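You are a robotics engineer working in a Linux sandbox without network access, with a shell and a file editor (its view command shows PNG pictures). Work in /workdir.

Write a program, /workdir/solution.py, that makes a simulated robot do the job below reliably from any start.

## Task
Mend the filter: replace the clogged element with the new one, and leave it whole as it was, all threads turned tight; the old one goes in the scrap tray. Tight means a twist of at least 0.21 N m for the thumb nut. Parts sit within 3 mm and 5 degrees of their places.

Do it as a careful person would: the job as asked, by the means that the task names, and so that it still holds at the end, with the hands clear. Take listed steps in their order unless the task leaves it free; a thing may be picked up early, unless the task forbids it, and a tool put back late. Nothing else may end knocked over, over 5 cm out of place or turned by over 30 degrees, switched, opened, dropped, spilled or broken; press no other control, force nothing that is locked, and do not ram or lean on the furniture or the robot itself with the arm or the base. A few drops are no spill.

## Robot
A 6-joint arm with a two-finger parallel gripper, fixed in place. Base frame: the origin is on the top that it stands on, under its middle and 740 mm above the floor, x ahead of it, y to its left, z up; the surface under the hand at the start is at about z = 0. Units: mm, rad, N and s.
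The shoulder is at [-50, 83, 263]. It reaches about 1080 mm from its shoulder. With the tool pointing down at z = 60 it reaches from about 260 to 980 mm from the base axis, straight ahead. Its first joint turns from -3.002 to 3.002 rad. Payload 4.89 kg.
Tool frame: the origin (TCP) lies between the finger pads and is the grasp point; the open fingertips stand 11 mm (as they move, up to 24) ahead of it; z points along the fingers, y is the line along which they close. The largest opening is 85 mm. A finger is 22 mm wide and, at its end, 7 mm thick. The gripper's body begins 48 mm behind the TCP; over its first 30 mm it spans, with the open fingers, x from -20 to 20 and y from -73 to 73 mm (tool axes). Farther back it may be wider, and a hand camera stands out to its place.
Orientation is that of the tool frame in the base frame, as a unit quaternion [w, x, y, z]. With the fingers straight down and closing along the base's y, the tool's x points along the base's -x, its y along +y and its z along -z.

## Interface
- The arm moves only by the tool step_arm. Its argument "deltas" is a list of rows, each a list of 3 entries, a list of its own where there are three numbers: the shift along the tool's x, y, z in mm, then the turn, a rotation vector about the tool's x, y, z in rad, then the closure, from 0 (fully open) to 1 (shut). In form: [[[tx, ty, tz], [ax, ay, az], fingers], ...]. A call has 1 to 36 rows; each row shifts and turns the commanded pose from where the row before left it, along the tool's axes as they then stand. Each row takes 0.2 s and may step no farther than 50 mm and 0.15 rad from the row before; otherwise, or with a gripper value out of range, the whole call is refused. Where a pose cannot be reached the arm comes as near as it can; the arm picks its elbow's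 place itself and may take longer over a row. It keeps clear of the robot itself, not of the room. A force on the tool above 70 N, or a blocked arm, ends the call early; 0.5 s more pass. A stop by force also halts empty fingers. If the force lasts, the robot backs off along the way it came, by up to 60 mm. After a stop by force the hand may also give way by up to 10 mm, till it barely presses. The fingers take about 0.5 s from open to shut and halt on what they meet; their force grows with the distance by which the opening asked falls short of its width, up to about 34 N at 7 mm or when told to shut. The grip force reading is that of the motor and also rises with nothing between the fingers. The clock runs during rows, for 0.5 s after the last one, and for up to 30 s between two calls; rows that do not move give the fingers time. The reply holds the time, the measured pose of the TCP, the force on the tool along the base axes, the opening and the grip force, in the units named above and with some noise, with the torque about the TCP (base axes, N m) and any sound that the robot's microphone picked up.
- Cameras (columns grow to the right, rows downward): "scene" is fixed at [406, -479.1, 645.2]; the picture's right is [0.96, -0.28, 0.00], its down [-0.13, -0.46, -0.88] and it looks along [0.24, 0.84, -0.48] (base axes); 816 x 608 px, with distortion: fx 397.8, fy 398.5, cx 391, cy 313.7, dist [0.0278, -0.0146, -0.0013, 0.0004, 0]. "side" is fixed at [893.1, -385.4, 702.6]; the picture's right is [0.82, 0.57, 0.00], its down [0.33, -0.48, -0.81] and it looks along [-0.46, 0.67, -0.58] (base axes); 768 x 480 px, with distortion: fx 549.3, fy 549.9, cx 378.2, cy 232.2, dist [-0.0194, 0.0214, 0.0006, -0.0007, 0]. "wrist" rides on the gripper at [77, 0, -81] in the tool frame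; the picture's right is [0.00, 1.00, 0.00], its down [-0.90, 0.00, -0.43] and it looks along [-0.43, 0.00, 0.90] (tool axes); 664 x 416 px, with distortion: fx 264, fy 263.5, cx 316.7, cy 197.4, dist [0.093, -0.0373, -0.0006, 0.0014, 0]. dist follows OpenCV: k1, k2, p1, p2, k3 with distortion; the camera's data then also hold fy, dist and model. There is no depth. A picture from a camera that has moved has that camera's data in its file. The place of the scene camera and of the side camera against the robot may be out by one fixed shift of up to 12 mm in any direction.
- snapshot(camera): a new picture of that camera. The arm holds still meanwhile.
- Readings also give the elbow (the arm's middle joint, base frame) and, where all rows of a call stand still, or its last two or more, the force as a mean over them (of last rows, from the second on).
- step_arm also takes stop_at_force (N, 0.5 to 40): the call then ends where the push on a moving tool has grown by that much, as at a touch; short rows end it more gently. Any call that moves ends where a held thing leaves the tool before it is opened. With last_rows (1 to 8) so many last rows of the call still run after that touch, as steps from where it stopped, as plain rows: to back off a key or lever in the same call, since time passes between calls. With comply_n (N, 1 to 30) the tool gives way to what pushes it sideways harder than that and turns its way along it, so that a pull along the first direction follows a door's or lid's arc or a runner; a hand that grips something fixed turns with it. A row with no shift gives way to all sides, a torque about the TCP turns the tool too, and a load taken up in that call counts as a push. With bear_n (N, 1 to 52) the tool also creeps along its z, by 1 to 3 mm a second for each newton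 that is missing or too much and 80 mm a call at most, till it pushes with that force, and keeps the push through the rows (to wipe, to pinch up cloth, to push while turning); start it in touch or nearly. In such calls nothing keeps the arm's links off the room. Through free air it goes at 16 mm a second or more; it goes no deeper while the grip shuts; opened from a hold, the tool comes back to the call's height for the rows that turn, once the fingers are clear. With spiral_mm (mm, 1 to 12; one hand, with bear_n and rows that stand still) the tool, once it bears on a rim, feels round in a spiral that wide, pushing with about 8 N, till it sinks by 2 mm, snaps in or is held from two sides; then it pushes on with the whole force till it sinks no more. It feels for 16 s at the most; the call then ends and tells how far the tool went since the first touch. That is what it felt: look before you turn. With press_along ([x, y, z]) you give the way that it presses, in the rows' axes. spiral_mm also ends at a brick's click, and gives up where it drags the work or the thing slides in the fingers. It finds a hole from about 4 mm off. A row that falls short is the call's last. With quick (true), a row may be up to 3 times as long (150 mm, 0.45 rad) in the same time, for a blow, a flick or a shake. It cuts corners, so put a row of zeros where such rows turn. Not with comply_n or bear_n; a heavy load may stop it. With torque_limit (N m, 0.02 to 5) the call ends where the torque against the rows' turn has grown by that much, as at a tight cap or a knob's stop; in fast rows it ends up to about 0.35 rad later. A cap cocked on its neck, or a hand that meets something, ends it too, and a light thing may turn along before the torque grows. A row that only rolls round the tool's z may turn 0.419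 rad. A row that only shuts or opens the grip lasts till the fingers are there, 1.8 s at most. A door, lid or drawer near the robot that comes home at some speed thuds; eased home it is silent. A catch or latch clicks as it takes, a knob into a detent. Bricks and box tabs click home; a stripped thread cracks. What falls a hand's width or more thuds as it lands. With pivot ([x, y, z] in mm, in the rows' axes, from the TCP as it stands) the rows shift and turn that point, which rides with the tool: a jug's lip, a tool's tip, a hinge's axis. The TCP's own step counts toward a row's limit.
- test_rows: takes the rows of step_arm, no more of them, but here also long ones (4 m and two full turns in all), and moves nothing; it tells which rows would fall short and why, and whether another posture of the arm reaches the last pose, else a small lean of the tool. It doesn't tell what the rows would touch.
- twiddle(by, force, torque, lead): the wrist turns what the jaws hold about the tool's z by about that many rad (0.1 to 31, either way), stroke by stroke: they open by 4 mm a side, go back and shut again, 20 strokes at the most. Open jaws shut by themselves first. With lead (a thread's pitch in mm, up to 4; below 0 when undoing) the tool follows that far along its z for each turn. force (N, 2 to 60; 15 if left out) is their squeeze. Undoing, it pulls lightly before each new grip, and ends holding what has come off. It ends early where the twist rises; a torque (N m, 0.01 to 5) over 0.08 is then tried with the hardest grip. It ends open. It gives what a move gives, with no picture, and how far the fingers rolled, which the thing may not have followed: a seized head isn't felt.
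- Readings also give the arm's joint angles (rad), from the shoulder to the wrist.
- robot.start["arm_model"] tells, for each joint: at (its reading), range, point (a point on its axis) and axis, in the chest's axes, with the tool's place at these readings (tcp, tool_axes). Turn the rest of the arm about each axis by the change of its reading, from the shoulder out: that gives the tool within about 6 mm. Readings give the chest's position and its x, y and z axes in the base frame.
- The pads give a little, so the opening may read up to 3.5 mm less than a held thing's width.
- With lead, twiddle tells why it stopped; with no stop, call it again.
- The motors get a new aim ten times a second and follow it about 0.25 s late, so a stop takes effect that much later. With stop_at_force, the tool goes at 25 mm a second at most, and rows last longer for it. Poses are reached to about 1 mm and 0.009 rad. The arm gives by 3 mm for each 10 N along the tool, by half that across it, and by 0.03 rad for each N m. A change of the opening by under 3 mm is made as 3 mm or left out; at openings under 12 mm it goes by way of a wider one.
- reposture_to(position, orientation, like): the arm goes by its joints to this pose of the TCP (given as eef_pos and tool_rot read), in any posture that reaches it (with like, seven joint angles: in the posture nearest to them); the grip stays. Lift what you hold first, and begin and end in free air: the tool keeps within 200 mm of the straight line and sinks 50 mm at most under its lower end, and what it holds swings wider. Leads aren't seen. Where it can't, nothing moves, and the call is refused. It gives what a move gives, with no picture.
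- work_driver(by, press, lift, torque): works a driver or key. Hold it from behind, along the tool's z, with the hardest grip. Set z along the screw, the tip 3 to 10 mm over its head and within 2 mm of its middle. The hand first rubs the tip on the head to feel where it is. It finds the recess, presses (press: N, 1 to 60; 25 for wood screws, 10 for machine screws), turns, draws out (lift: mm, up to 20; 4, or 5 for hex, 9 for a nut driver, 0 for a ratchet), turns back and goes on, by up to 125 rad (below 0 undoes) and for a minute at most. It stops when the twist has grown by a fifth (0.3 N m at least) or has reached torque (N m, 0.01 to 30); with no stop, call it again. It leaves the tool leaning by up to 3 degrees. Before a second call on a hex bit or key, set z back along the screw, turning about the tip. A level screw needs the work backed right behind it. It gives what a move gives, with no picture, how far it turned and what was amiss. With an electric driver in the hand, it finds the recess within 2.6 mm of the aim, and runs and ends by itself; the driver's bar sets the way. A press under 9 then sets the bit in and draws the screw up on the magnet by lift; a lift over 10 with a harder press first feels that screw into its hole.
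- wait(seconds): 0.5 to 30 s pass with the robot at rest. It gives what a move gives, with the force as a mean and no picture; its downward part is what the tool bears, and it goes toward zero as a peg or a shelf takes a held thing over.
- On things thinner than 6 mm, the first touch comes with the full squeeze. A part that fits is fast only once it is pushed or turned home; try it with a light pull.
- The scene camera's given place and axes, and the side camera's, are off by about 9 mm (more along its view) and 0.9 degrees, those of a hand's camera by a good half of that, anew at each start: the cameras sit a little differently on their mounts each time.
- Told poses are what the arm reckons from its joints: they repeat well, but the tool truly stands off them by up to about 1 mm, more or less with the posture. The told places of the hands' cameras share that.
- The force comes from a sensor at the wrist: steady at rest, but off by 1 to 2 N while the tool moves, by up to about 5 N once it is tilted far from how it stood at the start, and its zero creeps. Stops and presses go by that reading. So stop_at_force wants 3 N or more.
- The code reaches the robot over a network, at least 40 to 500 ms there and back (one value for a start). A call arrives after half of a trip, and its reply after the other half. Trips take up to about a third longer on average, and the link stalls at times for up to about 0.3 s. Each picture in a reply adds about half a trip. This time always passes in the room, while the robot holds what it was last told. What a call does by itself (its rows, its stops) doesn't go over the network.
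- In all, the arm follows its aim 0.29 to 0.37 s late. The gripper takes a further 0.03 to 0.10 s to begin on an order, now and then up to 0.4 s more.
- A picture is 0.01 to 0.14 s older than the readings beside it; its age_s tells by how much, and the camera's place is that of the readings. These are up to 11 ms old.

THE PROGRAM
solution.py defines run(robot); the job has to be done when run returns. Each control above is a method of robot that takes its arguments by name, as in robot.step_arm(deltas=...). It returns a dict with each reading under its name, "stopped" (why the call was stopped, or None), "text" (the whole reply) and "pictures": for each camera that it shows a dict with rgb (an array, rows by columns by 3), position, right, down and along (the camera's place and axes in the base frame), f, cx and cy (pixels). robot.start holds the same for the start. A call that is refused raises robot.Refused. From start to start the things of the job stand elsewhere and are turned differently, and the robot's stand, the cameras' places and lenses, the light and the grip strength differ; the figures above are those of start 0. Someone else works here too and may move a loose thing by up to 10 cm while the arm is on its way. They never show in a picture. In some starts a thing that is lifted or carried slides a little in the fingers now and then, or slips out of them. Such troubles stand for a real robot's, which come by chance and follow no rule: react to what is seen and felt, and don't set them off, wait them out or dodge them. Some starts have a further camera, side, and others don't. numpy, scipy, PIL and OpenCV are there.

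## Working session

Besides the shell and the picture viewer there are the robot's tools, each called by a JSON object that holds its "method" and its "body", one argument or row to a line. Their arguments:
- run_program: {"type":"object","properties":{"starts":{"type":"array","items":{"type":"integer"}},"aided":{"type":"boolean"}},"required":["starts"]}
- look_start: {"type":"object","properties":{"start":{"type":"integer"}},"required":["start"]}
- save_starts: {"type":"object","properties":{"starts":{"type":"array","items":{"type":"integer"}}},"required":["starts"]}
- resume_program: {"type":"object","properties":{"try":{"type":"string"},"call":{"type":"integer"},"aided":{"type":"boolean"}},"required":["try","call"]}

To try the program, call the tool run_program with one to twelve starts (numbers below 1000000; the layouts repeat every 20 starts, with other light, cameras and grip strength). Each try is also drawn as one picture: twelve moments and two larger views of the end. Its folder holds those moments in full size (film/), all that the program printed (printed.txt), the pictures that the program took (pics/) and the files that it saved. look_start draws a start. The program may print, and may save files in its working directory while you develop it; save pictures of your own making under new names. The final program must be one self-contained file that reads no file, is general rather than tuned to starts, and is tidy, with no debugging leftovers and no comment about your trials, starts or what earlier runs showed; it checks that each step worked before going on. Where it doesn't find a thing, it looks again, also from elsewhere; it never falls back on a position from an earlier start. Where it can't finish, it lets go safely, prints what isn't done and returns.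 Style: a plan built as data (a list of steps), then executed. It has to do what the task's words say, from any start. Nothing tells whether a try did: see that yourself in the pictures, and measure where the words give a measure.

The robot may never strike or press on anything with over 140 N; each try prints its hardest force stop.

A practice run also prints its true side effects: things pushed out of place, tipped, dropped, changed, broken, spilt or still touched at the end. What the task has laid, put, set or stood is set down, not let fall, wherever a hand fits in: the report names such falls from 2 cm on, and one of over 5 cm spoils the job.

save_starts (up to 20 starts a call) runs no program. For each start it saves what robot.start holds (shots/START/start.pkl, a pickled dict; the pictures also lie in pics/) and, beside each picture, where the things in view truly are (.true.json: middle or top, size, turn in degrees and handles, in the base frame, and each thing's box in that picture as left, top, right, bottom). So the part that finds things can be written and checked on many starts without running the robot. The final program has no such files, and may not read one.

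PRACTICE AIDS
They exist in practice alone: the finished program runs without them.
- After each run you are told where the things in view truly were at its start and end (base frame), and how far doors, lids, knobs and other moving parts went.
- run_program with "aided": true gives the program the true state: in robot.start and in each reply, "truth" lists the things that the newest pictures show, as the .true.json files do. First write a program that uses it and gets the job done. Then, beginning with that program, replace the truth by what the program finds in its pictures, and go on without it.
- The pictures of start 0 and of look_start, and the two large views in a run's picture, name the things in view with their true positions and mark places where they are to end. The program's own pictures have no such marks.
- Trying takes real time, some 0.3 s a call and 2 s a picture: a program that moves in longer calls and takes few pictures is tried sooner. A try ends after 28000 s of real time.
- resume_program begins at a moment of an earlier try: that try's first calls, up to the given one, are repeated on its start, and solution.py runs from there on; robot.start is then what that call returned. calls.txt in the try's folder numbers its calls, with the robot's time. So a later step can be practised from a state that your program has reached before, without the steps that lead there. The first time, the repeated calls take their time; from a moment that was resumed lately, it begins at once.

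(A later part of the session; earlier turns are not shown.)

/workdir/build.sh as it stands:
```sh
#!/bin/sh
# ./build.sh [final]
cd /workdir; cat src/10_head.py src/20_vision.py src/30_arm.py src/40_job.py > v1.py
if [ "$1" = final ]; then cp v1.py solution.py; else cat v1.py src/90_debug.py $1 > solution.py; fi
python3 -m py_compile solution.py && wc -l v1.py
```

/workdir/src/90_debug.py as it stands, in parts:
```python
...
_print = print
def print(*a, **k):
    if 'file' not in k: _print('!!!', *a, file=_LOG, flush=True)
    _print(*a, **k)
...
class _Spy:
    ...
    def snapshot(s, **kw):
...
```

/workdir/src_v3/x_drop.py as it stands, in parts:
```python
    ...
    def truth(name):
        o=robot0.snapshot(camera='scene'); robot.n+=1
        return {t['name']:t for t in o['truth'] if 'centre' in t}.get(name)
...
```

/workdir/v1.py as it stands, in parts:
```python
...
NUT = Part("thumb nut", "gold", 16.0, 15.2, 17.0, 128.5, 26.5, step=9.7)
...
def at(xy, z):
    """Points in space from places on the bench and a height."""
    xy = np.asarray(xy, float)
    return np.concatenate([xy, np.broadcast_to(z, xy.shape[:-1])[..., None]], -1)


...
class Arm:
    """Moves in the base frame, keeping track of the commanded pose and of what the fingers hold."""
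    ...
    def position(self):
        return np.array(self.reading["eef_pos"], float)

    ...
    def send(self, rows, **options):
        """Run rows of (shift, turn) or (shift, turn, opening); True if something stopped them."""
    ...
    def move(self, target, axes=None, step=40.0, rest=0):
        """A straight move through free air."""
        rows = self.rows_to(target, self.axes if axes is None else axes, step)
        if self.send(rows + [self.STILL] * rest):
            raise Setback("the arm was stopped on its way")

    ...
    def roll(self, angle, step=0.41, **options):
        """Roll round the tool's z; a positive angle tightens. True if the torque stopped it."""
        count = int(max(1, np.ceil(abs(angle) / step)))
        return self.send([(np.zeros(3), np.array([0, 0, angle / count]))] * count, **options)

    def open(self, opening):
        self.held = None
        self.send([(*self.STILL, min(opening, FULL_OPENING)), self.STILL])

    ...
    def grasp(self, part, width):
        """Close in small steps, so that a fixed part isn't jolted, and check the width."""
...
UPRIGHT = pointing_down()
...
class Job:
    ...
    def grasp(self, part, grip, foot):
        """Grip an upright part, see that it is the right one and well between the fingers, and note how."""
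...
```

{"method": "run_program", "body": {
  "starts": [210,211,212,213,214,215,216,217,218,219,220,221],
  "aided": true
}}

```text
start 210: the program ran to its end; ended at 701 s after 360 calls; force stops 0; side effects: none; picture: runs/023_start210/film.png
truly, at the start (base frame, mm): new element middle [658.0, 164.0, 25.0], turned 72.0 degrees; filter housing middle [550.0, 190.0, 73.0], turned 0.0 degrees; sealing collar middle [550.0, 190.0, 116.0], turned 0.0 degrees; thumb nut middle [550.0, 190.0, 129.0], turned 0.0 degrees; scrap tray top [800.0, 300.0, 4.0], turned 180.0 degrees; leaflet middle [485.0, 353.0, 133.0], turned 3.0 degrees
truly, at the end (base frame, mm): new element middle [550.0, 191.0, 65.0], turned 50.0 degrees; filter housing middle [551.0, 190.0, 73.0], turned 0.0 degrees; sealing collar middle [550.0, 190.0, 116.0], turned 0.0 degrees; thumb nut middle [550.0, 190.0, 129.0], turned -171.0 degrees; clogged element middle [800.0, 300.0, 29.0], turned 0.0 degrees; scrap tray top [800.0, 300.0, 4.0], turned -180.0 degrees; scrap tray middle [800.0, 300.0, 15.0], turned 0.0 degrees; leaflet middle [485.0, 353.0, 133.0], turned 3.0 degrees; torch middle [930.0, 15.0, 22.0], turned -13.0 degrees
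The nut took a twist of 0.30 N m.
The filter is whole again with the new element, and the old one is in the scrap tray.

start 211: the program ran to its end; ended at 599 s after 351 calls; force stops 0; side effects: none; picture: runs/023_start211/film.png
truly, at the start (base frame, mm): new element middle [821.0, 113.0, 25.0], turned -61.0 degrees; filter housing middle [500.0, 90.0, 73.0], turned 0.0 degrees; sealing collar middle [500.0, 90.0, 116.0], turned 0.0 degrees; thumb nut middle [500.0, 90.0, 129.0], turned 0.0 degrees; scrap tray top [626.0, 109.0, 4.0], turned 92.0 degrees
truly, at the end (base frame, mm): new element middle [500.0, 90.0, 65.0], turned -61.0 degrees; filter housing middle [501.0, 90.0, 73.0], turned 0.0 degrees; sealing collar middle [500.0, 90.0, 116.0], turned 0.0 degrees; thumb nut middle [500.0, 90.0, 129.0], turned -160.0 degrees; clogged element middle [625.0, 109.0, 29.0], turned 0.0 degrees; scrap tray top [626.0, 109.0, 4.0], turned 92.0 degrees; scrap tray middle [626.0, 109.0, 15.0], turned -88.0 degrees; leaflet middle [440.0, 361.0, 133.0], turned 17.0 degrees; torch middle [880.0, -85.0, 22.0], turned -13.0 degrees
The nut took a twist of 0.30 N m.
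The filter is whole again with the new element, and the old one is in the scrap tray.

start 212: the program ran to its end; ended at 581 s after 359 calls; force stops 0; side effects: none; picture: runs/023_start212/film.png
truly, at the start (base frame, mm): new element middle [484.0, 415.0, 25.0], turned 149.0 degrees; filter housing middle [500.0, 240.0, 73.0], turned 0.0 degrees; sealing collar middle [500.0, 240.0, 116.0], turned 0.0 degrees; thumb nut middle [500.0, 240.0, 129.0], turned 0.0 degrees; scrap tray top [750.0, 350.0, 4.0], turned 180.0 degrees
truly, at the end (base frame, mm): new element middle [501.0, 240.0, 65.0], turned 70.0 degrees; filter housing middle [501.0, 239.0, 73.0], turned 0.0 degrees; sealing collar middle [500.0, 240.0, 116.0], turned 0.0 degrees; thumb nut middle [500.0, 240.0, 129.0], turned -180.0 degrees; clogged element middle [749.0, 350.0, 29.0], turned 0.0 degrees; scrap tray top [750.0, 350.0, 4.0], turned -180.0 degrees; scrap tray middle [750.0, 350.0, 15.0], turned 0.0 degrees; leaflet middle [508.0, 568.0, 133.0], turned 1.0 degrees; torch middle [880.0, 65.0, 22.0], turned -13.0 degrees
The nut took a twist of 0.30 N m.
The filter is whole again with the new element, and the old one is in the scrap tray.

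start 213: the program ran to its end; ended at 652 s after 361 calls; force stops 0; side effects: none; picture: runs/023_start213/film.png
truly, at the start (base frame, mm): new element middle [783.0, 172.0, 25.0], turned -99.0 degrees; filter housing middle [550.0, 190.0, 73.0], turned 0.0 degrees; sealing collar middle [550.0, 190.0, 116.0], turned 0.0 degrees; thumb nut middle [550.0, 190.0, 129.0], turned 0.0 degrees; scrap tray top [800.0, 300.0, 4.0], turned 180.0 degrees; leaflet middle [436.0, 381.0, 133.0], turned -7.0 degrees
truly, at the end (base frame, mm): new element middle [550.0, 190.0, 65.0], turned -100.0 degrees; filter housing middle [550.0, 190.0, 73.0], turned 0.0 degrees; sealing collar middle [550.0, 190.0, 116.0], turned 0.0 degrees; thumb nut middle [550.0, 190.0, 129.0], turned -175.0 degrees; clogged element middle [798.0, 300.0, 29.0], turned 0.0 degrees; scrap tray top [800.0, 300.0, 4.0], turned 180.0 degrees; scrap tray middle [800.0, 300.0, 15.0], turned 0.0 degrees; torch middle [930.0, 15.0, 22.0], turned -13.0 degrees; leaflet middle [436.0, 381.0, 133.0], turned -7.0 degrees
The nut took a twist of 0.29 N m.
The filter is whole again with the new element, and the old one is in the scrap tray.

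start 214: the program ran to its end; ended at 796 s after 402 calls; force stops 0; side effects: none; picture: runs/023_start214/film.png
truly, at the start (base frame, mm): new element middle [637.0, -37.0, 25.0], turned 138.0 degrees; filter housing middle [500.0, 140.0, 73.0], turned 0.0 degrees; sealing collar middle [500.0, 140.0, 116.0], turned 0.0 degrees; thumb nut middle [500.0, 140.0, 129.0], turned 0.0 degrees; scrap tray top [750.0, 250.0, 4.0], turned 180.0 degrees; leaflet middle [405.0, 402.0, 133.0], turned 18.0 degrees
truly, at the end (base frame, mm): new element middle [500.0, 140.0, 65.0], turned 138.0 degrees; filter housing middle [500.0, 140.0, 73.0], turned 1.0 degrees; sealing collar middle [501.0, 140.0, 116.0], turned 0.0 degrees; thumb nut middle [500.0, 140.0, 129.0], turned -167.0 degrees; clogged element middle [751.0, 250.0, 29.0], turned 0.0 degrees; scrap tray top [750.0, 250.0, 4.0], turned 180.0 degrees; scrap tray middle [750.0, 250.0, 15.0], turned 0.0 degrees; torch middle [880.0, -35.0, 22.0], turned -13.0 degrees; leaflet middle [405.0, 402.0, 133.0], turned 18.0 degrees
Setback: the thumb nut slipped out of the fingers; trying again.
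Setback: the filter housing slipped out of the fingers; trying again.
Setback: the thumb nut slipped out of the fingers; trying again.
The nut took a twist of 0.29 N m.
The filter is whole again with the new element, and the old one is in the scrap tray.

start 215: the program ran to its end; ended at 619 s after 358 calls; force stops 0; side effects: none; picture: runs/023_start215/film.png
truly, at the start (base frame, mm): new element middle [652.0, 152.0, 25.0], turned -40.0 degrees; filter housing middle [500.0, 90.0, 73.0], turned 0.0 degrees; sealing collar middle [500.0, 90.0, 116.0], turned 0.0 degrees; thumb nut middle [500.0, 90.0, 129.0], turned 0.0 degrees; scrap tray top [778.0, 96.0, 4.0], turned -123.0 degrees
truly, at the end (base frame, mm): new element middle [501.0, 90.0, 65.0], turned -40.0 degrees; filter housing middle [501.0, 91.0, 73.0], turned 0.0 degrees; sealing collar middle [500.0, 90.0, 116.0], turned -56.0 degrees; thumb nut middle [500.0, 90.0, 129.0], turned -157.0 degrees; clogged element middle [778.0, 97.0, 29.0], turned 0.0 degrees; scrap tray top [778.0, 96.0, 4.0], turned -123.0 degrees; scrap tray middle [778.0, 96.0, 15.0], turned 57.0 degrees; torch middle [880.0, -85.0, 22.0], turned -13.0 degrees
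The nut took a twist of 0.32 N m.
The filter is whole again with the new element, and the old one is in the scrap tray.

start 216: the program ran to its end; ended at 600 s after 358 calls; force stops 0; side effects: none; picture: runs/023_start216/film.png
truly, at the start (base frame, mm): new element middle [734.0, 260.0, 25.0], turned -54.0 degrees; filter housing middle [550.0, 240.0, 73.0], turned 0.0 degrees; sealing collar middle [550.0, 240.0, 116.0], turned 0.0 degrees; thumb nut middle [550.0, 240.0, 129.0], turned 0.0 degrees; scrap tray top [875.0, 221.0, 4.0], turned 133.0 degrees
truly, at the end (base frame, mm): new element middle [550.0, 240.0, 65.0], turned -54.0 degrees; filter housing middle [550.0, 240.0, 73.0], turned 0.0 degrees; sealing collar middle [550.0, 240.0, 116.0], turned 0.0 degrees; thumb nut middle [550.0, 240.0, 129.0], turned -179.0 degrees; clogged element middle [875.0, 223.0, 29.0], turned 0.0 degrees; scrap tray top [875.0, 221.0, 4.0], turned 133.0 degrees; scrap tray middle [875.0, 221.0, 15.0], turned -47.0 degrees; torch middle [930.0, 65.0, 22.0], turned -13.0 degrees
The nut took a twist of 0.30 N m.
The filter is whole again with the new element, and the old one is in the scrap tray.

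start 217: the program ran to its end; ended at 652 s after 358 calls; force stops 0; side effects: none; picture: runs/023_start217/film.png
truly, at the start (base frame, mm): new element middle [605.0, 269.0, 25.0], turned 155.0 degrees; filter housing middle [550.0, 190.0, 73.0], turned 0.0 degrees; sealing collar middle [550.0, 190.0, 116.0], turned 0.0 degrees; thumb nut middle [550.0, 190.0, 129.0], turned 0.0 degrees; scrap tray top [840.0, 194.0, 4.0], turned -66.0 degrees; scrap tray middle [840.0, 194.0, 15.0], turned 114.0 degrees
truly, at the end (base frame, mm): new element middle [550.0, 190.0, 65.0], turned 155.0 degrees; filter housing middle [551.0, 190.0, 73.0], turned 0.0 degrees; sealing collar middle [550.0, 189.0, 116.0], turned 0.0 degrees; thumb nut middle [550.0, 190.0, 129.0], turned -175.0 degrees; clogged element middle [840.0, 194.0, 29.0], turned 0.0 degrees; scrap tray top [840.0, 194.0, 4.0], turned -66.0 degrees; scrap tray middle [840.0, 194.0, 15.0], turned 114.0 degrees; torch middle [930.0, 15.0, 22.0], turned -13.0 degrees; leaflet middle [624.0, 510.0, 133.0], turned 9.0 degrees
The nut took a twist of 0.30 N m.
The filter is whole again with the new element, and the old one is in the scrap tray.

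start 218: the program ran to its end; ended at 599 s after 346 calls; force stops 0; side effects: none; picture: runs/023_start218/film.png
truly, at the start (base frame, mm): new element middle [759.0, 94.0, 25.0], turned 143.0 degrees; filter housing middle [450.0, 90.0, 73.0], turned 0.0 degrees; sealing collar middle [450.0, 90.0, 116.0], turned 0.0 degrees; thumb nut middle [450.0, 90.0, 129.0], turned 0.0 degrees; scrap tray top [630.0, -13.0, 4.0], turned -82.0 degrees; leaflet middle [512.0, 261.0, 133.0], turned 0.0 degrees
truly, at the end (base frame, mm): new element middle [450.0, 90.0, 65.0], turned 143.0 degrees; filter housing middle [450.0, 89.0, 73.0], turned 0.0 degrees; sealing collar middle [451.0, 90.0, 116.0], turned 0.0 degrees; thumb nut middle [450.0, 90.0, 129.0], turned -156.0 degrees; clogged element middle [630.0, -13.0, 29.0], turned 0.0 degrees; scrap tray top [630.0, -13.0, 4.0], turned -82.0 degrees; scrap tray middle [630.0, -13.0, 15.0], turned 98.0 degrees; torch middle [830.0, -85.0, 22.0], turned -13.0 degrees; leaflet middle [512.0, 261.0, 133.0], turned 0.0 degrees
The nut took a twist of 0.32 N m.
The filter is whole again with the new element, and the old one is in the scrap tray.

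start 219: the program ran to its end; ended at 644 s after 362 calls; force stops 0; side effects: none; picture: runs/023_start219/film.png
truly, at the start (base frame, mm): new element middle [871.0, 156.0, 25.0], turned 44.0 degrees; filter housing middle [550.0, 90.0, 73.0], turned 0.0 degrees; sealing collar middle [550.0, 90.0, 116.0], turned 0.0 degrees; thumb nut middle [550.0, 90.0, 129.0], turned 0.0 degrees; scrap tray top [724.0, 154.0, 4.0], turned 166.0 degrees; leaflet middle [463.0, 370.0, 133.0], turned -8.0 degrees
truly, at the end (base frame, mm): new element middle [551.0, 90.0, 65.0], turned 44.0 degrees; filter housing middle [550.0, 90.0, 73.0], turned 0.0 degrees; sealing collar middle [550.0, 90.0, 116.0], turned 0.0 degrees; thumb nut middle [550.0, 90.0, 129.0], turned 148.0 degrees; clogged element middle [724.0, 154.0, 29.0], turned 0.0 degrees; scrap tray top [724.0, 154.0, 4.0], turned 166.0 degrees; scrap tray middle [724.0, 154.0, 15.0], turned -14.0 degrees; leaflet middle [463.0, 370.0, 133.0], turned -8.0 degrees; torch middle [930.0, -85.0, 22.0], turned -13.0 degrees
The nut took a twist of 0.31 N m.
The filter is whole again with the new element, and the old one is in the scrap tray.

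start 220: the program ran to its end; ended at 744 s after 357 calls; force stops 0; side effects: none; picture: runs/023_start220/film.png
truly, at the start (base frame, mm): new element middle [617.0, 298.0, 25.0], turned -61.0 degrees; filter housing middle [500.0, 190.0, 73.0], turned 0.0 degrees; sealing collar middle [500.0, 190.0, 116.0], turned 0.0 degrees; thumb nut middle [500.0, 190.0, 129.0], turned 0.0 degrees; scrap tray top [600.0, 83.0, 4.0], turned 42.0 degrees; leaflet middle [509.0, 454.0, 133.0], turned -3.0 degrees
truly, at the end (base frame, mm): new element middle [499.0, 189.0, 65.0], turned -139.0 degrees; filter housing middle [501.0, 190.0, 73.0], turned 0.0 degrees; sealing collar middle [500.0, 190.0, 116.0], turned 0.0 degrees; thumb nut middle [500.0, 190.0, 129.0], turned -172.0 degrees; clogged element middle [601.0, 84.0, 29.0], turned 0.0 degrees; scrap tray top [600.0, 83.0, 4.0], turned 42.0 degrees; scrap tray middle [600.0, 83.0, 15.0], turned -138.0 degrees; torch middle [880.0, 15.0, 22.0], turned -13.0 degrees; leaflet middle [509.0, 454.0, 133.0], turned -3.0 degrees
The nut took a twist of 0.29 N m.
The filter is whole again with the new element, and the old one is in the scrap tray.

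start 221: the program ran to its end; ended at 645 s after 394 calls; force stops 0; side effects: none; picture: runs/023_start221/film.png
truly, at the start (base frame, mm): new element middle [600.0, 37.0, 25.0], turned -11.0 degrees; filter housing middle [500.0, 140.0, 73.0], turned 0.0 degrees; sealing collar middle [500.0, 140.0, 116.0], turned 0.0 degrees; thumb nut middle [500.0, 140.0, 129.0], turned 0.0 degrees; scrap tray top [724.0, 180.0, 4.0], turned 7.0 degrees; leaflet middle [569.0, 410.0, 133.0], turned -15.0 degrees; scrap tray middle [724.0, 180.0, 15.0], turned -173.0 degrees
truly, at the end (base frame, mm): new element middle [500.0, 140.0, 65.0], turned -11.0 degrees; filter housing middle [500.0, 140.0, 73.0], turned 0.0 degrees; sealing collar middle [500.0, 140.0, 116.0], turned 115.0 degrees; thumb nut middle [500.0, 140.0, 129.0], turned -168.0 degrees; clogged element middle [724.0, 181.0, 29.0], turned 0.0 degrees; scrap tray top [724.0, 180.0, 4.0], turned 7.0 degrees; scrap tray middle [724.0, 180.0, 15.0], turned -173.0 degrees; leaflet middle [569.0, 410.0, 133.0], turned -15.0 degrees; torch middle [880.0, -35.0, 22.0], turned -13.0 degrees
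Setback: the sealing collar slipped out of the fingers; trying again.
Setback: the sealing collar slipped out of the fingers; trying again.
The nut took a twist of 0.29 N m.
The filter is whole again with the new element, and the old one is in the scrap tray.
```

```bash
cd /workdir; grep -n "tighten\|inspect" runs/022_start205/log.txt | cut -c1-170 | tail -32; tail -3 runs/022_start205/calls.txt; grep -c . runs/022_start205/calls.txt
```

```text
506:===== tighten ['thumb nut'] axis [550.17 139.8 ] mount [-4.53  1.09  2.64] [ 0.66 -0.09  0.13]
507:333 t 539.2 tighten.regrip_nut.open 2  p [549.5, 139.9, 147.9] F [-0.06, -0.39, -0.1] T [0.06, 0.0, 0.0] w 43.7 j6 0.028 
508:334 t 540.5 tighten.regrip_nut.roll 3  p [549.5, 140.0, 147.8] F [0.2, 0.1, -0.5] T [-0.01, 0.04, -0.01] w 43.7 j6 -1.002 
509:335 t 542.8 tighten.regrip_nut.grasp 7  p [549.7, 139.8, 147.9] F [0.23, -0.24, -0.07] T [0.01, 0.03, -0.02] w 31.6 j6 -1.002 
510:336 t 543.9 tighten 2  p [549.7, 139.8, 147.9] F [0.5, -0.1, -0.1] T [0.08, 0.17, 0.09] w 31.6 j6 -0.953 
511:337 t 544.9 tighten 2  p [549.7, 139.8, 147.9] F [-0.3, -0.1, 0.2] T [-0.15, -0.09, 0.13] w 31.6 j6 -0.902 
512:338 t 546.0 tighten 2  p [549.7, 139.8, 147.9] F [-0.5, -0.2, 0.1] T [-0.09, -0.01, 0.18] w 31.6 j6 -0.859 
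513:339 t 547.1 tighten 2  p [549.7, 139.8, 147.9] F [0.2, -0.1, -0.2] T [0.07, 0.06, 0.16] w 31.6 j6 -0.805 
514:340 t 548.2 tighten 2  p [549.7, 139.8, 147.9] F [1.9, -0.9, -0.1] T [0.11, 0.03, 0.17] w 32.0 j6 -0.759 
515:341 t 549.2 tighten 2  p [549.7, 139.8, 147.9] F [-0.6, 0.3, 0.4] T [-0.15, -0.04, 0.33] w 32.0 j6 -0.712 
516:342 t 550.3 tighten 2  p [549.7, 139.9, 147.8] F [-0.7, -0.4, 0.2] T [0.07, -0.01, 0.31] w 32.0 j6 -0.66 
517:343 t 551.4 tighten 2  p [549.8, 139.9, 147.8] F [0.4, -0.3, 0.7] T [0.14, 0.16, 0.2] w 32.0 j6 -0.613 
518:344 t 552.5 tighten 2  p [549.8, 139.9, 147.8] F [0.8, -0.2, -0.5] T [0.03, 0.03, 0.18] w 32.0 j6 -0.562 
519:345 t 553.5 tighten 2  p [549.8, 139.9, 147.8] F [0.8, 0.0, -0.3] T [0.01, 0.1, 0.07] w 31.6 j6 -0.503 
520:346 t 554.6 tighten 2  p [549.9, 140.0, 147.8] F [-0.1, -0.2, -0.3] T [-0.1, -0.09, 0.25] w 31.6 j6 -0.463 
521:347 t 555.7 tighten 2  p [549.9, 140.0, 147.8] F [-0.1, -0.8, 0.0] T [0.03, 0.01, 0.31] w 31.2 j6 -0.415 
522:348 t 556.8 tighten 2  p [550.4, 139.8, 147.7] F [0.3, -0.3, -0.4] T [0.1, 0.05, 0.29] w 31.6 j6 -0.363 
523:349 t 557.8 tighten 2  p [550.4, 139.7, 147.7] F [0.3, -0.8, 0.2] T [-0.09, 0.08, 0.35] w 31.6 j6 -0.318 
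524:350 t 559.1 tighten.let_go.open 2  p [550.4, 139.7, 147.6] F [0.35, 0.24, -0.27] T [0.0, 0.07, 0.0] w 45.6 j6 -0.298 
525:351 t 560.4 tighten.let_go.move 3  p [549.8, 140.1, 178.0] F [0.1, -0.2, -0.7] T [0.01, 0.0, -0.01] w 46.0 j6 -0.298 
527:===== inspect ['thumb nut'] axis [550.17 139.8 ] mount [-4.53  1.09  2.64] [ 0.66 -0.09  0.13]
528:352 t 561.3 inspect.touch_nut.travel.travel.move 1  p [550.0, 140.0, 185.5] F [0.7, -0.1, -0.8] T [0.01, 0.09, -0.01] w 46.0 j6 -0.298 
529:353 t 562.5 inspect.touch_nut.travel.travel.move 3  p [550.0, 140.0, 185.3] F [0.0, -0.3, -0.4] T [0.04, -0.01, -0.01] w 46.0 j6 0.007 
530:354 t 563.8 inspect.touch_nut.shut 1  p [550.0, 140.0, 185.2] F [0.09, -0.24, -0.41] T [0.04, 0.05, -0.01] w 0.0 j6 0.007 
531:355 t 565.3 inspect.touch_nut.lower.feel 4 {'stop_at_force': 5.0} p [550.3, 139.8, 169.2] F [-0.5, 0.1, -0.1] T [-0.03, -0.07, 0.01] w 0.0 j6 0.007 
532:356 t 567.6 inspect.touch_nut.lower.feel 13 {'stop_at_force': 4.0} p [550.5, 140.1, 161.7] F [0.1, -0.1, 0.7] T [-0.01, 0.02, 0.01] w 0.0 j6 0.007 stopped in row 8: t
533:357 t 568.5 inspect.touch_nut.move 1  p [549.9, 139.8, 185.4] F [-0.1, -0.1, -0.8] T [0.0, -0.01, -0.01] w 0.0 j6 0.007 
535:358 t 570.1 inspect.open 2  p [549.9, 139.8, 185.2] F [0.1, -0.19, -0.55] T [-0.01, -0.02, -0.01] w 85.0 j6 0.007 
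536:359 t 571.4 inspect.in_tray.locate_tray.search.look_down.travel.travel.move 3  p [549.4, 139.9, 280.2] F [-0.1, -0.2, -0.2] T [0.03, -0.01, -0.02] w 85.0 j6 0.007 
537:360 t 573.7 inspect.in_tray.locate_tray.search.look_down.travel.travel.move 8  p [800.8, 252.4, 279.8] F [-0.1, -0.4, -0.2] T [0.04, -0.03, 0.0] w 85.0 j6 0.152 
538:361 t 573.7 SNAP inspect.in_tray.locate_tray.search.look_down.look 
360 573.7 s step_arm
361 573.7 s snapshot
362 574.7 s step_arm
362
```

```bash
cd /workdir && cat > src/x_twist.py <<'E'

def run(robot):
    arm = Arm(robot)
    arm.opening = arm.width
    axis = np.array([550.0, 139.8])
    def yaw():
        o = robot.snapshot(camera="wrist")
        return [t.get('turn', t.get('turned', t)) for t in o['truth'] if t['name'] == 'thumb nut']
    arm.move(at(axis, 147.8), UPRIGHT, step=10)
    arm.grasp(NUT, 32.0)
    _print('start', yaw())
    for sign, n in ((1, 16), (-1, 36)):
        for i in range(n):
            arm.send([(np.zeros(3), np.array([0, 0, sign * 0.04]))] + [arm.STILL] * 4)
            r = arm.reading
            y = yaw()
            _print(sign, i, 'j6', round(np.degrees(arm.wrist), 1), 'T', r['ft_torque'], 'w', arm.width, 'nut', y)
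        arm.open(46); arm.grasp(NUT, 32.0)
    _print(r['text'])
    arm.open(60)
E
./build.sh src/x_twist.py; python3 -c "
import json
m=json.loads(open('runs/022_start205/truth.jsonl').readlines()[-3]); print([t for t in m['truth'] if t['name']=='thumb nut'])"
```

```text
1099 v1.py
[{'name': 'thumb nut', 'centre': [550.0, 8.0, 9.0], 'size': [32.0, 32.0, 17.0], 'yaw': -149.0, 'tilt': 0, 'foot_top_z': [0.0, 17.0]}]
```

```bash
cd /workdir && sed -i "s/t.get('turn', t.get('turned', t))/t['yaw']/" src/x_twist.py && ./build.sh src/x_twist.py
```

```text
1099 v1.py
```

{"method": "resume_program", "body": {
  "try": "022_start205",
  "call": 351,
  "aided": true
}}

```text
start 205: the program ran to its end; ended at 665 s after 112 calls; force stops 0; side effects: none; picture: runs/024_start205/film.png
truly, at the start (base frame, mm): new element middle [749.0, 74.0, 25.0], turned 84.0 degrees; filter housing middle [550.0, 140.0, 73.0], turned 0.0 degrees; sealing collar middle [550.0, 140.0, 116.0], turned 0.0 degrees; thumb nut middle [550.0, 140.0, 129.0], turned 0.0 degrees; scrap tray top [800.0, 250.0, 4.0], turned 180.0 degrees
truly, at the end (base frame, mm): new element middle [551.0, 140.0, 65.0], turned 83.0 degrees; filter housing middle [550.0, 139.0, 73.0], turned 0.0 degrees; sealing collar middle [550.0, 140.0, 117.0], turned 0.0 degrees; thumb nut middle [550.0, 140.0, 130.0], turned -105.0 degrees; clogged element middle [800.0, 251.0, 29.0], turned 0.0 degrees; scrap tray top [800.0, 250.0, 4.0], turned 180.0 degrees; leaflet middle [485.0, 407.0, 133.0], turned 16.0 degrees; scrap tray middle [800.0, 250.0, 15.0], turned 0.0 degrees

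-1 0 j6 34.9 T [0.08, -0.17, -0.06] w 32.0 nut [-173.0]
-1 1 j6 32.9 T [0.11, -0.16, 0.01] w 31.6 nut [-173.0]
-1 2 j6 30.3 T [-0.06, 0.08, -0.06] w 31.6 nut [-173.0]
-1 3 j6 28.4 T [-0.18, 0.02, -0.01] w 31.2 nut [-173.0]
-1 4 j6 26.0 T [0.0, -0.04, -0.22] w 31.6 nut [-173.0]
-1 5 j6 23.9 T [0.01, 0.06, -0.29] w 31.6 nut [-172.0]
-1 6 j6 21.8 T [0.23, -0.13, -0.24] w 31.6 nut [-172.0]
-1 7 j6 19.3 T [0.21, 0.02, -0.33] w 31.6 nut [-170.0]
-1 8 j6 17.0 T [-0.01, 0.08, -0.27] w 31.6 nut [-168.0]
-1 9 j6 14.7 T [0.07, 0.05, -0.23] w 31.6 nut [-165.0]
-1 10 j6 12.3 T [-0.23, -0.02, -0.04] w 31.6 nut [-163.0]
-1 11 j6 9.9 T [-0.16, -0.05, -0.01] w 31.6 nut [-161.0]
-1 12 j6 7.4 T [-0.31, 0.04, -0.02] w 31.6 nut [-158.0]
-1 13 j6 5.3 T [0.22, 0.05, -0.16] w 31.6 nut [-156.0]
-1 14 j6 2.9 T [-0.18, 0.02, 0.0] w 31.6 nut [-154.0]
-1 15 j6 0.6 T [-0.25, -0.02, 0.03] w 31.6 nut [-152.0]
-1 16 j6 -1.9 T [-0.03, 0.07, -0.07] w 31.6 nut [-149.0]
-1 17 j6 -3.9 T [0.05, 0.09, -0.05] w 31.6 nut [-147.0]
-1 18 j6 -6.1 T [0.3, 0.14, -0.08] w 31.6 nut [-145.0]
-1 19 j6 -8.5 T [0.13, -0.02, 0.03] w 31.6 nut [-142.0]
-1 20 j6 -10.7 T [-0.23, -0.07, 0.05] w 31.6 nut [-140.0]
-1 21 j6 -13.3 T [0.14, 0.03, -0.04] w 31.6 nut [-137.0]
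-1 22 j6 -15.4 T [0.18, 0.07, -0.01] w 31.6 nut [-135.0]
-1 23 j6 -17.5 T [0.15, 0.08, -0.05] w 31.6 nut [-133.0]
-1 24 j6 -20.2 T [-0.03, 0.03, -0.01] w 31.6 nut [-130.0]
-1 25 j6 -22.1 T [-0.03, 0.01, -0.02] w 31.6 nut [-128.0]
-1 26 j6 -24.7 T [-0.02, 0.02, -0.03] w 31.6 nut [-126.0]
-1 27 j6 -26.7 T [-0.03, 0.01, -0.02] w 31.6 nut [-124.0]
-1 28 j6 -29.3 T [-0.02, -0.01, -0.01] w 31.6 nut [-121.0]
-1 29 j6 -31.4 T [-0.01, 0.04, -0.01] w 31.6 nut [-119.0]
-1 30 j6 -33.6 T [0.14, 0.08, -0.04] w 31.6 nut [-116.0]
-1 31 j6 -36.1 T [0.2, 0.11, -0.01] w 31.6 nut [-114.0]
-1 32 j6 -38.2 T [-0.01, -0.06, -0.01] w 31.6 nut [-112.0]
-1 33 j6 -40.8 T [-0.12, 0.0, 0.01] w 31.6 nut [-109.0]
-1 34 j6 -42.8 T [0.08, 0.07, -0.02] w 31.6 nut [-107.0]
-1 35 j6 -45.1 T [0.07, -0.02, -0.03] w 31.6 nut [-105.0]
t: 660.5
eef_pos: [550.1, 139.9, 147.6]
tool_rot: [-0.002, -0.39, 0.921, -0.001]
contact_force: [0.3, -0.2, 0.0]
mean force: [0.05, -0.07, 0.12]
ft_torque: [0.07, -0.02, -0.03]
gripper_width: 31.6
finger_force: 31.5
joint angles: [0.014, 0.284, 0.0, 2.086, 2.365, 1.574, -0.787]
elbow: [179.0, 9.0, 671.1]
joints allow a turn about the tool's z of: [3.84, -2.269]
chest position: [-0.1, 0.0, 263.0]
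chest axes: [[1.0, 0.0, 0.0], [0.0, 1.0, 0.0], [0.0, 0.0, 1.0]]
```

```bash
cd /workdir && head -18 runs/024_start205/printed.txt
```

```text
start [-170.0]
1 0 j6 2.4 T [0.28, -0.06, 0.05] w 31.2 nut [-170.0]
1 1 j6 4.7 T [-0.2, 0.02, 0.33] w 31.6 nut [-170.0]
1 2 j6 6.9 T [-0.3, 0.05, 0.31] w 31.6 nut [-170.0]
1 3 j6 9.2 T [-0.19, 0.03, 0.3] w 31.6 nut [-171.0]
1 4 j6 11.7 T [-0.17, 0.07, 0.24] w 32.0 nut [-171.0]
1 5 j6 14.0 T [-0.03, 0.09, 0.12] w 32.0 nut [-171.0]
1 6 j6 16.4 T [0.27, 0.03, 0.01] w 32.0 nut [-171.0]
1 7 j6 18.5 T [-0.26, 0.06, 0.11] w 32.0 nut [-172.0]
1 8 j6 21.1 T [-0.14, 0.08, 0.03] w 31.6 nut [-172.0]
1 9 j6 23.0 T [0.06, 0.04, 0.01] w 31.6 nut [-172.0]
1 10 j6 25.3 T [0.07, -0.01, 0.22] w 31.2 nut [-172.0]
1 11 j6 27.5 T [0.19, -0.11, 0.23] w 31.2 nut [-172.0]
1 12 j6 29.7 T [0.18, -0.11, 0.2] w 31.6 nut [-173.0]
1 13 j6 31.7 T [-0.09, 0.15, 0.25] w 31.6 nut [-173.0]
1 14 j6 34.5 T [0.01, 0.1, 0.17] w 32.0 nut [-173.0]
1 15 j6 36.8 T [-0.13, 0.07, 0.3] w 32.0 nut [-173.0]
-1 0 j6 34.9 T [0.08, -0.17, -0.06] w 32.0 nut [-173.0]
```

```bash
cd /workdir && cat > src/x_twist.py <<'E'

def run(robot):
    arm = Arm(robot)
    arm.opening = arm.width
    axis = arm.position[:2]
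    def yaw():
        o = robot.snapshot(camera="wrist")
        return [t['yaw'] for t in o['truth'] if t['name'] == 'thumb nut']
    arm.move(at(axis, 147.8), UPRIGHT, step=10)
    arm.grasp(NUT, 32.0)
    out = [yaw()]
    for sign, n in ((-1, 22),):
        for i in range(n):
            arm.send([(np.zeros(3), np.array([0, 0, sign * 0.025]))] + [arm.STILL] * 2)
            out.append((arm.twist, yaw()[0]))
    _print(out, arm.reading['finger_force'])
    arm.open(60)
E
./build.sh src/x_twist.py; for s in 152 207 203; do grep "tighten.let_go.move" runs/022_start$s/log.txt | cut -c1-80; grep -c . runs/022_start$s/calls.txt;  tail -1 runs/022_start$s/log.txt | cut -c1-40; done
```

```text
1099 v1.py
338 t 566.0 tighten.let_go.move 3  p [500.9, 238.8, 177.6] F [-0.1, -0.2, -0.4] 
349
349 t 581.5 withdraw.travel.travel.move 
365 t 625.7 tighten.let_go.move 3  p [549.9, 240.0, 177.6] F [0.0, -0.2, -0.3] T
376
376 t 641.9 withdraw.travel.travel.move 
349 t 575.3 tighten.let_go.move 3  p [500.1, 139.9, 178.1] F [0.4, 0.5, -0.2] T 
360
360 t 589.5 withdraw.travel.travel.move 
```

{"method": "resume_program", "body": {
  "try": "022_start152",
  "call": 338,
  "aided": true
}}

```text
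start 152: the program ran to its end; ended at 603 s after 48 calls; force stops 0; side effects: none; picture: runs/025_start152/film.png
truly, at the start (base frame, mm): new element middle [484.0, 415.0, 25.0], turned 149.0 degrees; filter housing middle [500.0, 240.0, 73.0], turned 0.0 degrees; sealing collar middle [500.0, 240.0, 116.0], turned 0.0 degrees; thumb nut middle [500.0, 240.0, 129.0], turned 0.0 degrees; scrap tray top [750.0, 350.0, 4.0], turned 180.0 degrees; leaflet middle [508.0, 568.0, 133.0], turned 1.0 degrees
truly, at the end (base frame, mm): new element middle [500.0, 240.0, 65.0], turned 70.0 degrees; filter housing middle [500.0, 240.0, 73.0], turned 0.0 degrees; sealing collar middle [500.0, 240.0, 117.0], turned 0.0 degrees; thumb nut middle [500.0, 240.0, 129.0], turned -163.0 degrees; clogged element middle [751.0, 351.0, 29.0], turned 0.0 degrees; scrap tray top [750.0, 350.0, 4.0], turned 180.0 degrees; scrap tray middle [750.0, 350.0, 15.0], turned 0.0 degrees; leaflet middle [508.0, 568.0, 133.0], turned 1.0 degrees
[[-180.0], (-0.25, -179.0), (-0.16, -179.0), (-0.14, -179.0), (-0.25, -178.0), (-0.09, -178.0), (-0.11, -178.0), (-0.14, -178.0), (-0.08, -178.0), (-0.22, -177.0), (-0.16, -177.0), (-0.24, -177.0), (-0.19, -176.0), (-0.09, -175.0), (-0.03, -174.0), (-0.1, -172.0), (-0.17, -171.0), (-0.21, -170.0), (-0.13, -168.0), (-0.02, -167.0), (-0.02, -165.0), (-0.04, -164.0), (-0.14, -163.0)] 32.4
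```

{"method": "resume_program", "body": {
  "try": "022_start207",
  "call": 365,
  "aided": true
}}

```text
start 207: the program ran to its end; ended at 669 s after 48 calls; force stops 0; side effects: none; picture: runs/026_start207/film.png
truly, at the start (base frame, mm): new element middle [693.0, 278.0, 25.0], turned 68.0 degrees; filter housing middle [550.0, 240.0, 73.0], turned 0.0 degrees; sealing collar middle [550.0, 240.0, 116.0], turned 0.0 degrees; thumb nut middle [550.0, 240.0, 129.0], turned 0.0 degrees; scrap tray top [800.0, 350.0, 4.0], turned 180.0 degrees; leaflet middle [424.0, 460.0, 133.0], turned -11.0 degrees
truly, at the end (base frame, mm): new element middle [550.0, 240.0, 65.0], turned 68.0 degrees; filter housing middle [551.0, 240.0, 73.0], turned 0.0 degrees; sealing collar middle [551.0, 240.0, 117.0], turned 8.0 degrees; thumb nut middle [550.0, 240.0, 129.0], turned -164.0 degrees; clogged element middle [799.0, 350.0, 29.0], turned 0.0 degrees; scrap tray top [800.0, 350.0, 4.0], turned 180.0 degrees; leaflet middle [424.0, 460.0, 133.0], turned -11.0 degrees; scrap tray middle [800.0, 350.0, 15.0], turned 0.0 degrees
[[180.0], (-0.26, 180.0), (-0.12, -180.0), (-0.1, -180.0), (-0.13, -180.0), (-0.03, -180.0), (-0.06, -179.0), (-0.11, -179.0), (-0.18, -179.0), (-0.15, -179.0), (-0.26, -179.0), (-0.27, -179.0), (-0.21, -178.0), (-0.16, -176.0), (-0.11, -175.0), (-0.26, -174.0), (-0.11, -173.0), (-0.23, -171.0), (-0.16, -170.0), (-0.1, -168.0), (-0.07, -167.0), (-0.17, -165.0), (-0.14, -164.0)] 35.6
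```

{"method": "resume_program", "body": {
  "try": "022_start203",
  "call": 349,
  "aided": true
}}

```text
start 203: the program ran to its end; ended at 613 s after 48 calls; force stops 0; side effects: none; picture: runs/027_start203/film.png
truly, at the start (base frame, mm): new element middle [598.0, 45.0, 25.0], turned -87.0 degrees; filter housing middle [500.0, 140.0, 73.0], turned 0.0 degrees; sealing collar middle [500.0, 140.0, 116.0], turned 0.0 degrees; thumb nut middle [500.0, 140.0, 129.0], turned 0.0 degrees; scrap tray top [674.0, 183.0, 4.0], turned -40.0 degrees
truly, at the end (base frame, mm): new element middle [500.0, 140.0, 65.0], turned -87.0 degrees; filter housing middle [500.0, 140.0, 73.0], turned 0.0 degrees; sealing collar middle [500.0, 140.0, 117.0], turned 0.0 degrees; thumb nut middle [500.0, 140.0, 130.0], turned 169.0 degrees; clogged element middle [674.0, 184.0, 29.0], turned 0.0 degrees; scrap tray top [674.0, 183.0, 4.0], turned -40.0 degrees; scrap tray middle [674.0, 183.0, 15.0], turned 140.0 degrees; leaflet middle [556.0, 428.0, 133.0], turned 6.0 degrees
[[140.0], (-0.13, 140.0), (-0.06, 141.0), (-0.23, 143.0), (-0.22, 144.0), (-0.06, 145.0), (-0.25, 146.0), (0.0, 148.0), (-0.03, 149.0), (-0.18, 150.0), (-0.15, 152.0), (0.04, 153.0), (-0.13, 155.0), (0.05, 156.0), (-0.01, 158.0), (0.0, 159.0), (0.02, 160.0), (0.06, 162.0), (0.03, 163.0), (0.08, 165.0), (-0.05, 166.0), (-0.06, 168.0), (-0.04, 169.0)] 32.3
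```

```bash
cd /workdir && grep "screw_down.turn_nut\|tighten" runs/022_start203/log.txt | tail -18 | cut -c1-200; cat > src/x_twist.py <<'E'

def run(robot):
    arm = Arm(robot)
    arm.opening = arm.width
    axis = arm.position[:2]
    def yaw():
        o = robot.snapshot(camera="wrist")
        return [t['yaw'] for t in o['truth'] if t['name'] == 'thumb nut']
    arm.move(at(axis, 147.8), UPRIGHT, step=10)
    arm.grasp(NUT, 32.0)
    _print(yaw())
    for sign, n, d in ((1, 16, 0.04), (-1, 22, 0.05), (1, 26, 0.05)):
        out = []
        for i in range(n):
            arm.send([(np.zeros(3), np.array([0, 0, sign * d]))])
            t = [arm.twist]
            for k in range(3):
                arm.send([arm.STILL]); t.append(arm.twist)
            out.append(f"{yaw()[0]:.0f}:{np.mean(t):.2f}({np.std(t):.2f})")
        _print(sign, ' '.join(out))
    arm.open(60)
E
./build.sh src/x_twist.py
```

```text
329 t 546.0 screw_down.turn_nut.roll 18 {'torque_limit': 0.12} p [499.2, 139.5, 147.6] F [2.1, -3.3, 0.3] T [0.04, 0.1, 0.04] w 31.7 j6 2.698 
334 t 557.1 screw_down.turn_nut.roll 19 {'torque_limit': 0.12} p [500.9, 139.9, 147.6] F [1.2, 0.7, 0.9] T [-0.2, -0.02, -0.09] w 32.0 j6 -0.07 stopped in row 10: the torque grew by the amount asked; 
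===== tighten ['thumb nut'] axis [500.17 139.9 ] mount [ 0.91 -4.33  8.13] [-0.64 -0.32 -0.22]
335 t 558.4 tighten.regrip_nut.open 2  p [500.9, 139.9, 147.6] F [0.58, 0.09, 0.7] T [-0.07, 0.1, 0.01] w 43.6 j6 -0.082 
336 t 559.7 tighten.regrip_nut.roll 3  p [500.9, 140.0, 147.5] F [0.1, 0.4, 0.6] T [-0.09, 0.05, 0.0] w 43.6 j6 -1.0 
337 t 560.6 tighten.regrip_nut.settle 1  p [499.9, 139.9, 147.5] F [0.7, 0.5, 0.3] T [-0.11, 0.12, 0.01] w 43.6 j6 -0.984 
338 t 561.4 tighten.regrip_nut.settle 1  p [499.9, 140.0, 147.5] F [0.4, 0.3, 0.5] T [-0.06, 0.07, 0.01] w 43.6 j6 -0.99 
339 t 564.1 tighten.regrip_nut.grasp 7  p [500.1, 140.0, 147.5] F [0.54, 0.46, 0.46] T [-0.14, 0.02, 0.04] w 31.3 j6 -0.988 
340 t 565.1 tighten 2  p [500.1, 139.9, 147.5] F [-0.2, 0.9, 0.5] T [-0.23, 0.05, 0.14] w 31.3 j6 -0.944 
341 t 566.2 tighten 2  p [500.1, 139.9, 147.5] F [0.6, -0.4, 0.1] T [-0.16, 0.02, 0.15] w 31.3 j6 -0.89 
342 t 567.3 tighten 2  p [500.1, 139.9, 147.5] F [1.2, -0.1, 0.8] T [-0.15, 0.06, 0.13] w 31.3 j6 -0.846 
343 t 568.4 tighten 2  p [500.1, 139.9, 147.5] F [2.1, 0.3, 0.4] T [-0.09, 0.14, 0.24] w 31.3 j6 -0.794 
344 t 569.5 tighten 2  p [500.1, 139.9, 147.5] F [1.3, 0.3, 0.3] T [-0.09, 0.04, 0.22] w 31.3 j6 -0.749 
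345 t 570.6 tighten 2  p [500.2, 140.0, 147.5] F [1.0, 0.2, 0.4] T [-0.06, 0.03, 0.32] w 31.7 j6 -0.696 
346 t 571.7 tighten 2  p [500.2, 140.0, 147.5] F [2.0, 0.0, 0.1] T [0.05, 0.13, 0.24] w 31.7 j6 -0.651 
347 t 572.7 tighten 2  p [500.3, 140.0, 147.4] F [0.8, 0.8, 0.0] T [-0.36, -0.04, 0.36] w 31.7 j6 -0.599 
348 t 574.0 tighten.let_go.open 2  p [500.3, 140.0, 147.4] F [0.36, 0.76, 0.13] T [-0.15, 0.02, 0.0] w 45.7 j6 -0.588 
349 t 575.3 tighten.let_go.move 3  p [500.1, 139.9, 178.1] F [0.4, 0.5, -0.2] T [-0.09, 0.06, -0.01] w 45.7 j6 -0.588 
1099 v1.py
```

{"method": "resume_program", "body": {
  "try": "022_start203",
  "call": 349,
  "aided": true
}}

```text
start 203: the program ran to its end; ended at 816 s after 324 calls; force stops 0; side effects: none; picture: runs/028_start203/film.png
truly, at the start (base frame, mm): new element middle [598.0, 45.0, 25.0], turned -87.0 degrees; filter housing middle [500.0, 140.0, 73.0], turned 0.0 degrees; sealing collar middle [500.0, 140.0, 116.0], turned 0.0 degrees; thumb nut middle [500.0, 140.0, 129.0], turned 0.0 degrees; scrap tray top [674.0, 183.0, 4.0], turned -40.0 degrees
truly, at the end (base frame, mm): filter housing middle [500.0, 140.0, 73.0], turned 0.0 degrees; sealing collar middle [500.0, 140.0, 116.0], turned 0.0 degrees; thumb nut middle [500.0, 140.0, 129.0], turned 137.0 degrees; clogged element middle [674.0, 184.0, 29.0], turned 0.0 degrees; scrap tray top [674.0, 183.0, 4.0], turned -40.0 degrees; scrap tray middle [674.0, 183.0, 15.0], turned 140.0 degrees; leaflet middle [556.0, 428.0, 133.0], turned 6.0 degrees
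[140.0]
1 140:-0.05(0.13) 140:0.02(0.14) 139:0.11(0.12) 139:0.15(0.13) 139:0.22(0.14) 137:0.24(0.17) 137:0.27(0.07) 137:0.23(0.09) 136:0.24(0.09) 136:0.14(0.05) 136:0.12(0.13) 136:0.09(0.11) 136:0.12(0.07) 136:0.24(0.08) 135:0.28(0.09) 135:0.26(0.13)
-1 135:-0.06(0.03) 136:-0.19(0.11) 136:-0.22(0.15) 139:-0.28(0.04) 142:-0.17(0.07) 144:-0.14(0.12) 148:-0.16(0.05) 151:-0.07(0.07) 154:-0.06(0.09) 157:-0.01(0.07) 159:-0.08(0.01) 163:-0.08(0.01) 165:0.02(0.02) 169:-0.06(0.00) 172:-0.01(0.01) 174:0.03(0.02) 178:0.00(0.02) -180:0.01(0.02) -177:-0.00(0.03) -174:-0.01(0.02) -171:-0.01(0.03) -168:0.00(0.03)
1 -171:0.00(0.03) -173:0.03(0.03) -176:0.00(0.03) -179:0.02(0.02) 178:0.01(0.03) 175:-0.01(0.02) 173:-0.01(0.03) 170:0.02(0.04) 167:0.02(0.03) 164:0.04(0.03) 161:0.06(0.04) 159:0.02(0.05) 156:0.07(0.08) 153:0.05(0.07) 150:0.11(0.03) 148:0.11(0.07) 145:0.07(0.12) 143:0.14(0.11) 141:0.27(0.08) 139:0.18(0.11) 138:0.26(0.13) 137:0.29(0.12) 137:0.23(0.12) 137:0.24(0.09) 137:0.13(0.12) 136:0.13(0.11)
```

```bash
cd /workdir; cat > src/x_twist.py <<'E'

def run(robot):
    arm = Arm(robot)
    arm.opening = arm.width
    axis = arm.position[:2]
    def yaw():
        o = robot.snapshot(camera="wrist")
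        return [t['yaw'] for t in o['truth'] if t['name'] == 'thumb nut'][0]
    def extra(o): return [l for l in o['text'].split('\n') if not l.startswith(('elbow','chest','joint angles','tool_rot','joints allow','t:','eef_pos','contact_force','mean force'))]
    arm.move(at(axis, 147.8), UPRIGHT, step=10)
    arm.grasp(NUT, 32.0)
    def loosen():
        arm.open(44); arm.roll(0.8 - arm.wrist); arm.grasp(NUT, 32.0); arm.roll(-1.1, step=0.2); _print('loosened', yaw())
    for step in (0.03, 0.1, 0.3):
        loosen()
        arm.open(44); arm.roll(-2.0 - arm.wrist); arm.grasp(NUT, 32.0)
        out = []
        for i in range(13):
            arm.roll(0.3, step=step); out.append(f"{yaw():.0f}:{arm.twist:.2f}")
        _print(step, ' '.join(out), extra(arm.reading))
    for torque in (0.25, 0.35):
        loosen()
        o = robot.twiddle(by=4.0, force=15, torque=torque, lead=1.25)
        arm.reading = o; arm.aim, arm.axes = arm.position, arm.measured_axes; arm.held = None
        _print('twiddle', torque, yaw(), extra(o))
    arm.open(60)
E
./build.sh src/x_twist.py
```

```text
1099 v1.py
```

{"method": "resume_program", "body": {
  "try": "022_start203",
  "call": 349,
  "aided": true
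}}

```text
start 203: the program ran to its end; ended at 725 s after 119 calls; force stops 0; side effects: none; picture: runs/029_start203/film.png
truly, at the start (base frame, mm): new element middle [598.0, 45.0, 25.0], turned -87.0 degrees; filter housing middle [500.0, 140.0, 73.0], turned 0.0 degrees; sealing collar middle [500.0, 140.0, 116.0], turned 0.0 degrees; thumb nut middle [500.0, 140.0, 129.0], turned 0.0 degrees; scrap tray top [674.0, 183.0, 4.0], turned -40.0 degrees
truly, at the end (base frame, mm): filter housing middle [500.0, 140.0, 73.0], turned 0.0 degrees; sealing collar middle [500.0, 140.0, 116.0], turned 0.0 degrees; thumb nut middle [500.0, 140.0, 129.0], turned 131.0 degrees; clogged element middle [674.0, 184.0, 29.0], turned 0.0 degrees; scrap tray top [674.0, 183.0, 4.0], turned -40.0 degrees; scrap tray middle [674.0, 183.0, 15.0], turned 140.0 degrees; leaflet middle [556.0, 428.0, 133.0], turned 6.0 degrees; torch middle [880.0, -35.0, 22.0], turned -13.0 degrees
loosened -158.0
0.03 -175:0.03 168:0.06 151:0.17 142:0.19 137:0.53 136:0.39 136:0.24 135:0.36 135:0.47 134:0.23 134:0.09 133:0.34 133:0.49 ['ft_torque: [-0.2, 0.14, 0.49]', 'gripper_width: 31.7', 'finger_force: 31.4']
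loosened 133.0
0.1 133:0.43 133:0.15 133:0.30 133:0.40 133:0.34 132:0.17 132:0.28 132:0.36 132:0.47 132:0.15 132:0.29 131:0.29 131:0.39 ['ft_torque: [-0.17, 0.11, 0.39]', 'gripper_width: 31.7', 'finger_force: 32.3']
loosened 131.0
0.3 131:0.37 131:0.24 131:0.33 131:0.46 131:0.28 131:0.20 131:0.35 131:0.43 130:0.40 130:0.15 130:0.31 130:0.42 130:0.35 ['ft_torque: [-0.13, 0.09, 0.35]', 'gripper_width: 31.7', 'finger_force: 33.2']
loosened 130.0
twiddle 0.25 131.0 ['ft_torque: [-0.15, 0.12, 0.0]', 'gripper_width: 47.5', 'finger_force: 0.1', 'fingers rolled: 0.0', 'strokes: 2', 'stopped: the twist at the wrist rose to the torque asked for']
loosened 131.0
twiddle 0.35 131.0 ['ft_torque: [-0.05, 0.13, -0.01]', 'gripper_width: 47.5', 'finger_force: 0.0', 'fingers rolled: 0.0', 'strokes: 2', 'stopped: the twist at the wrist rose to the torque asked for']
```

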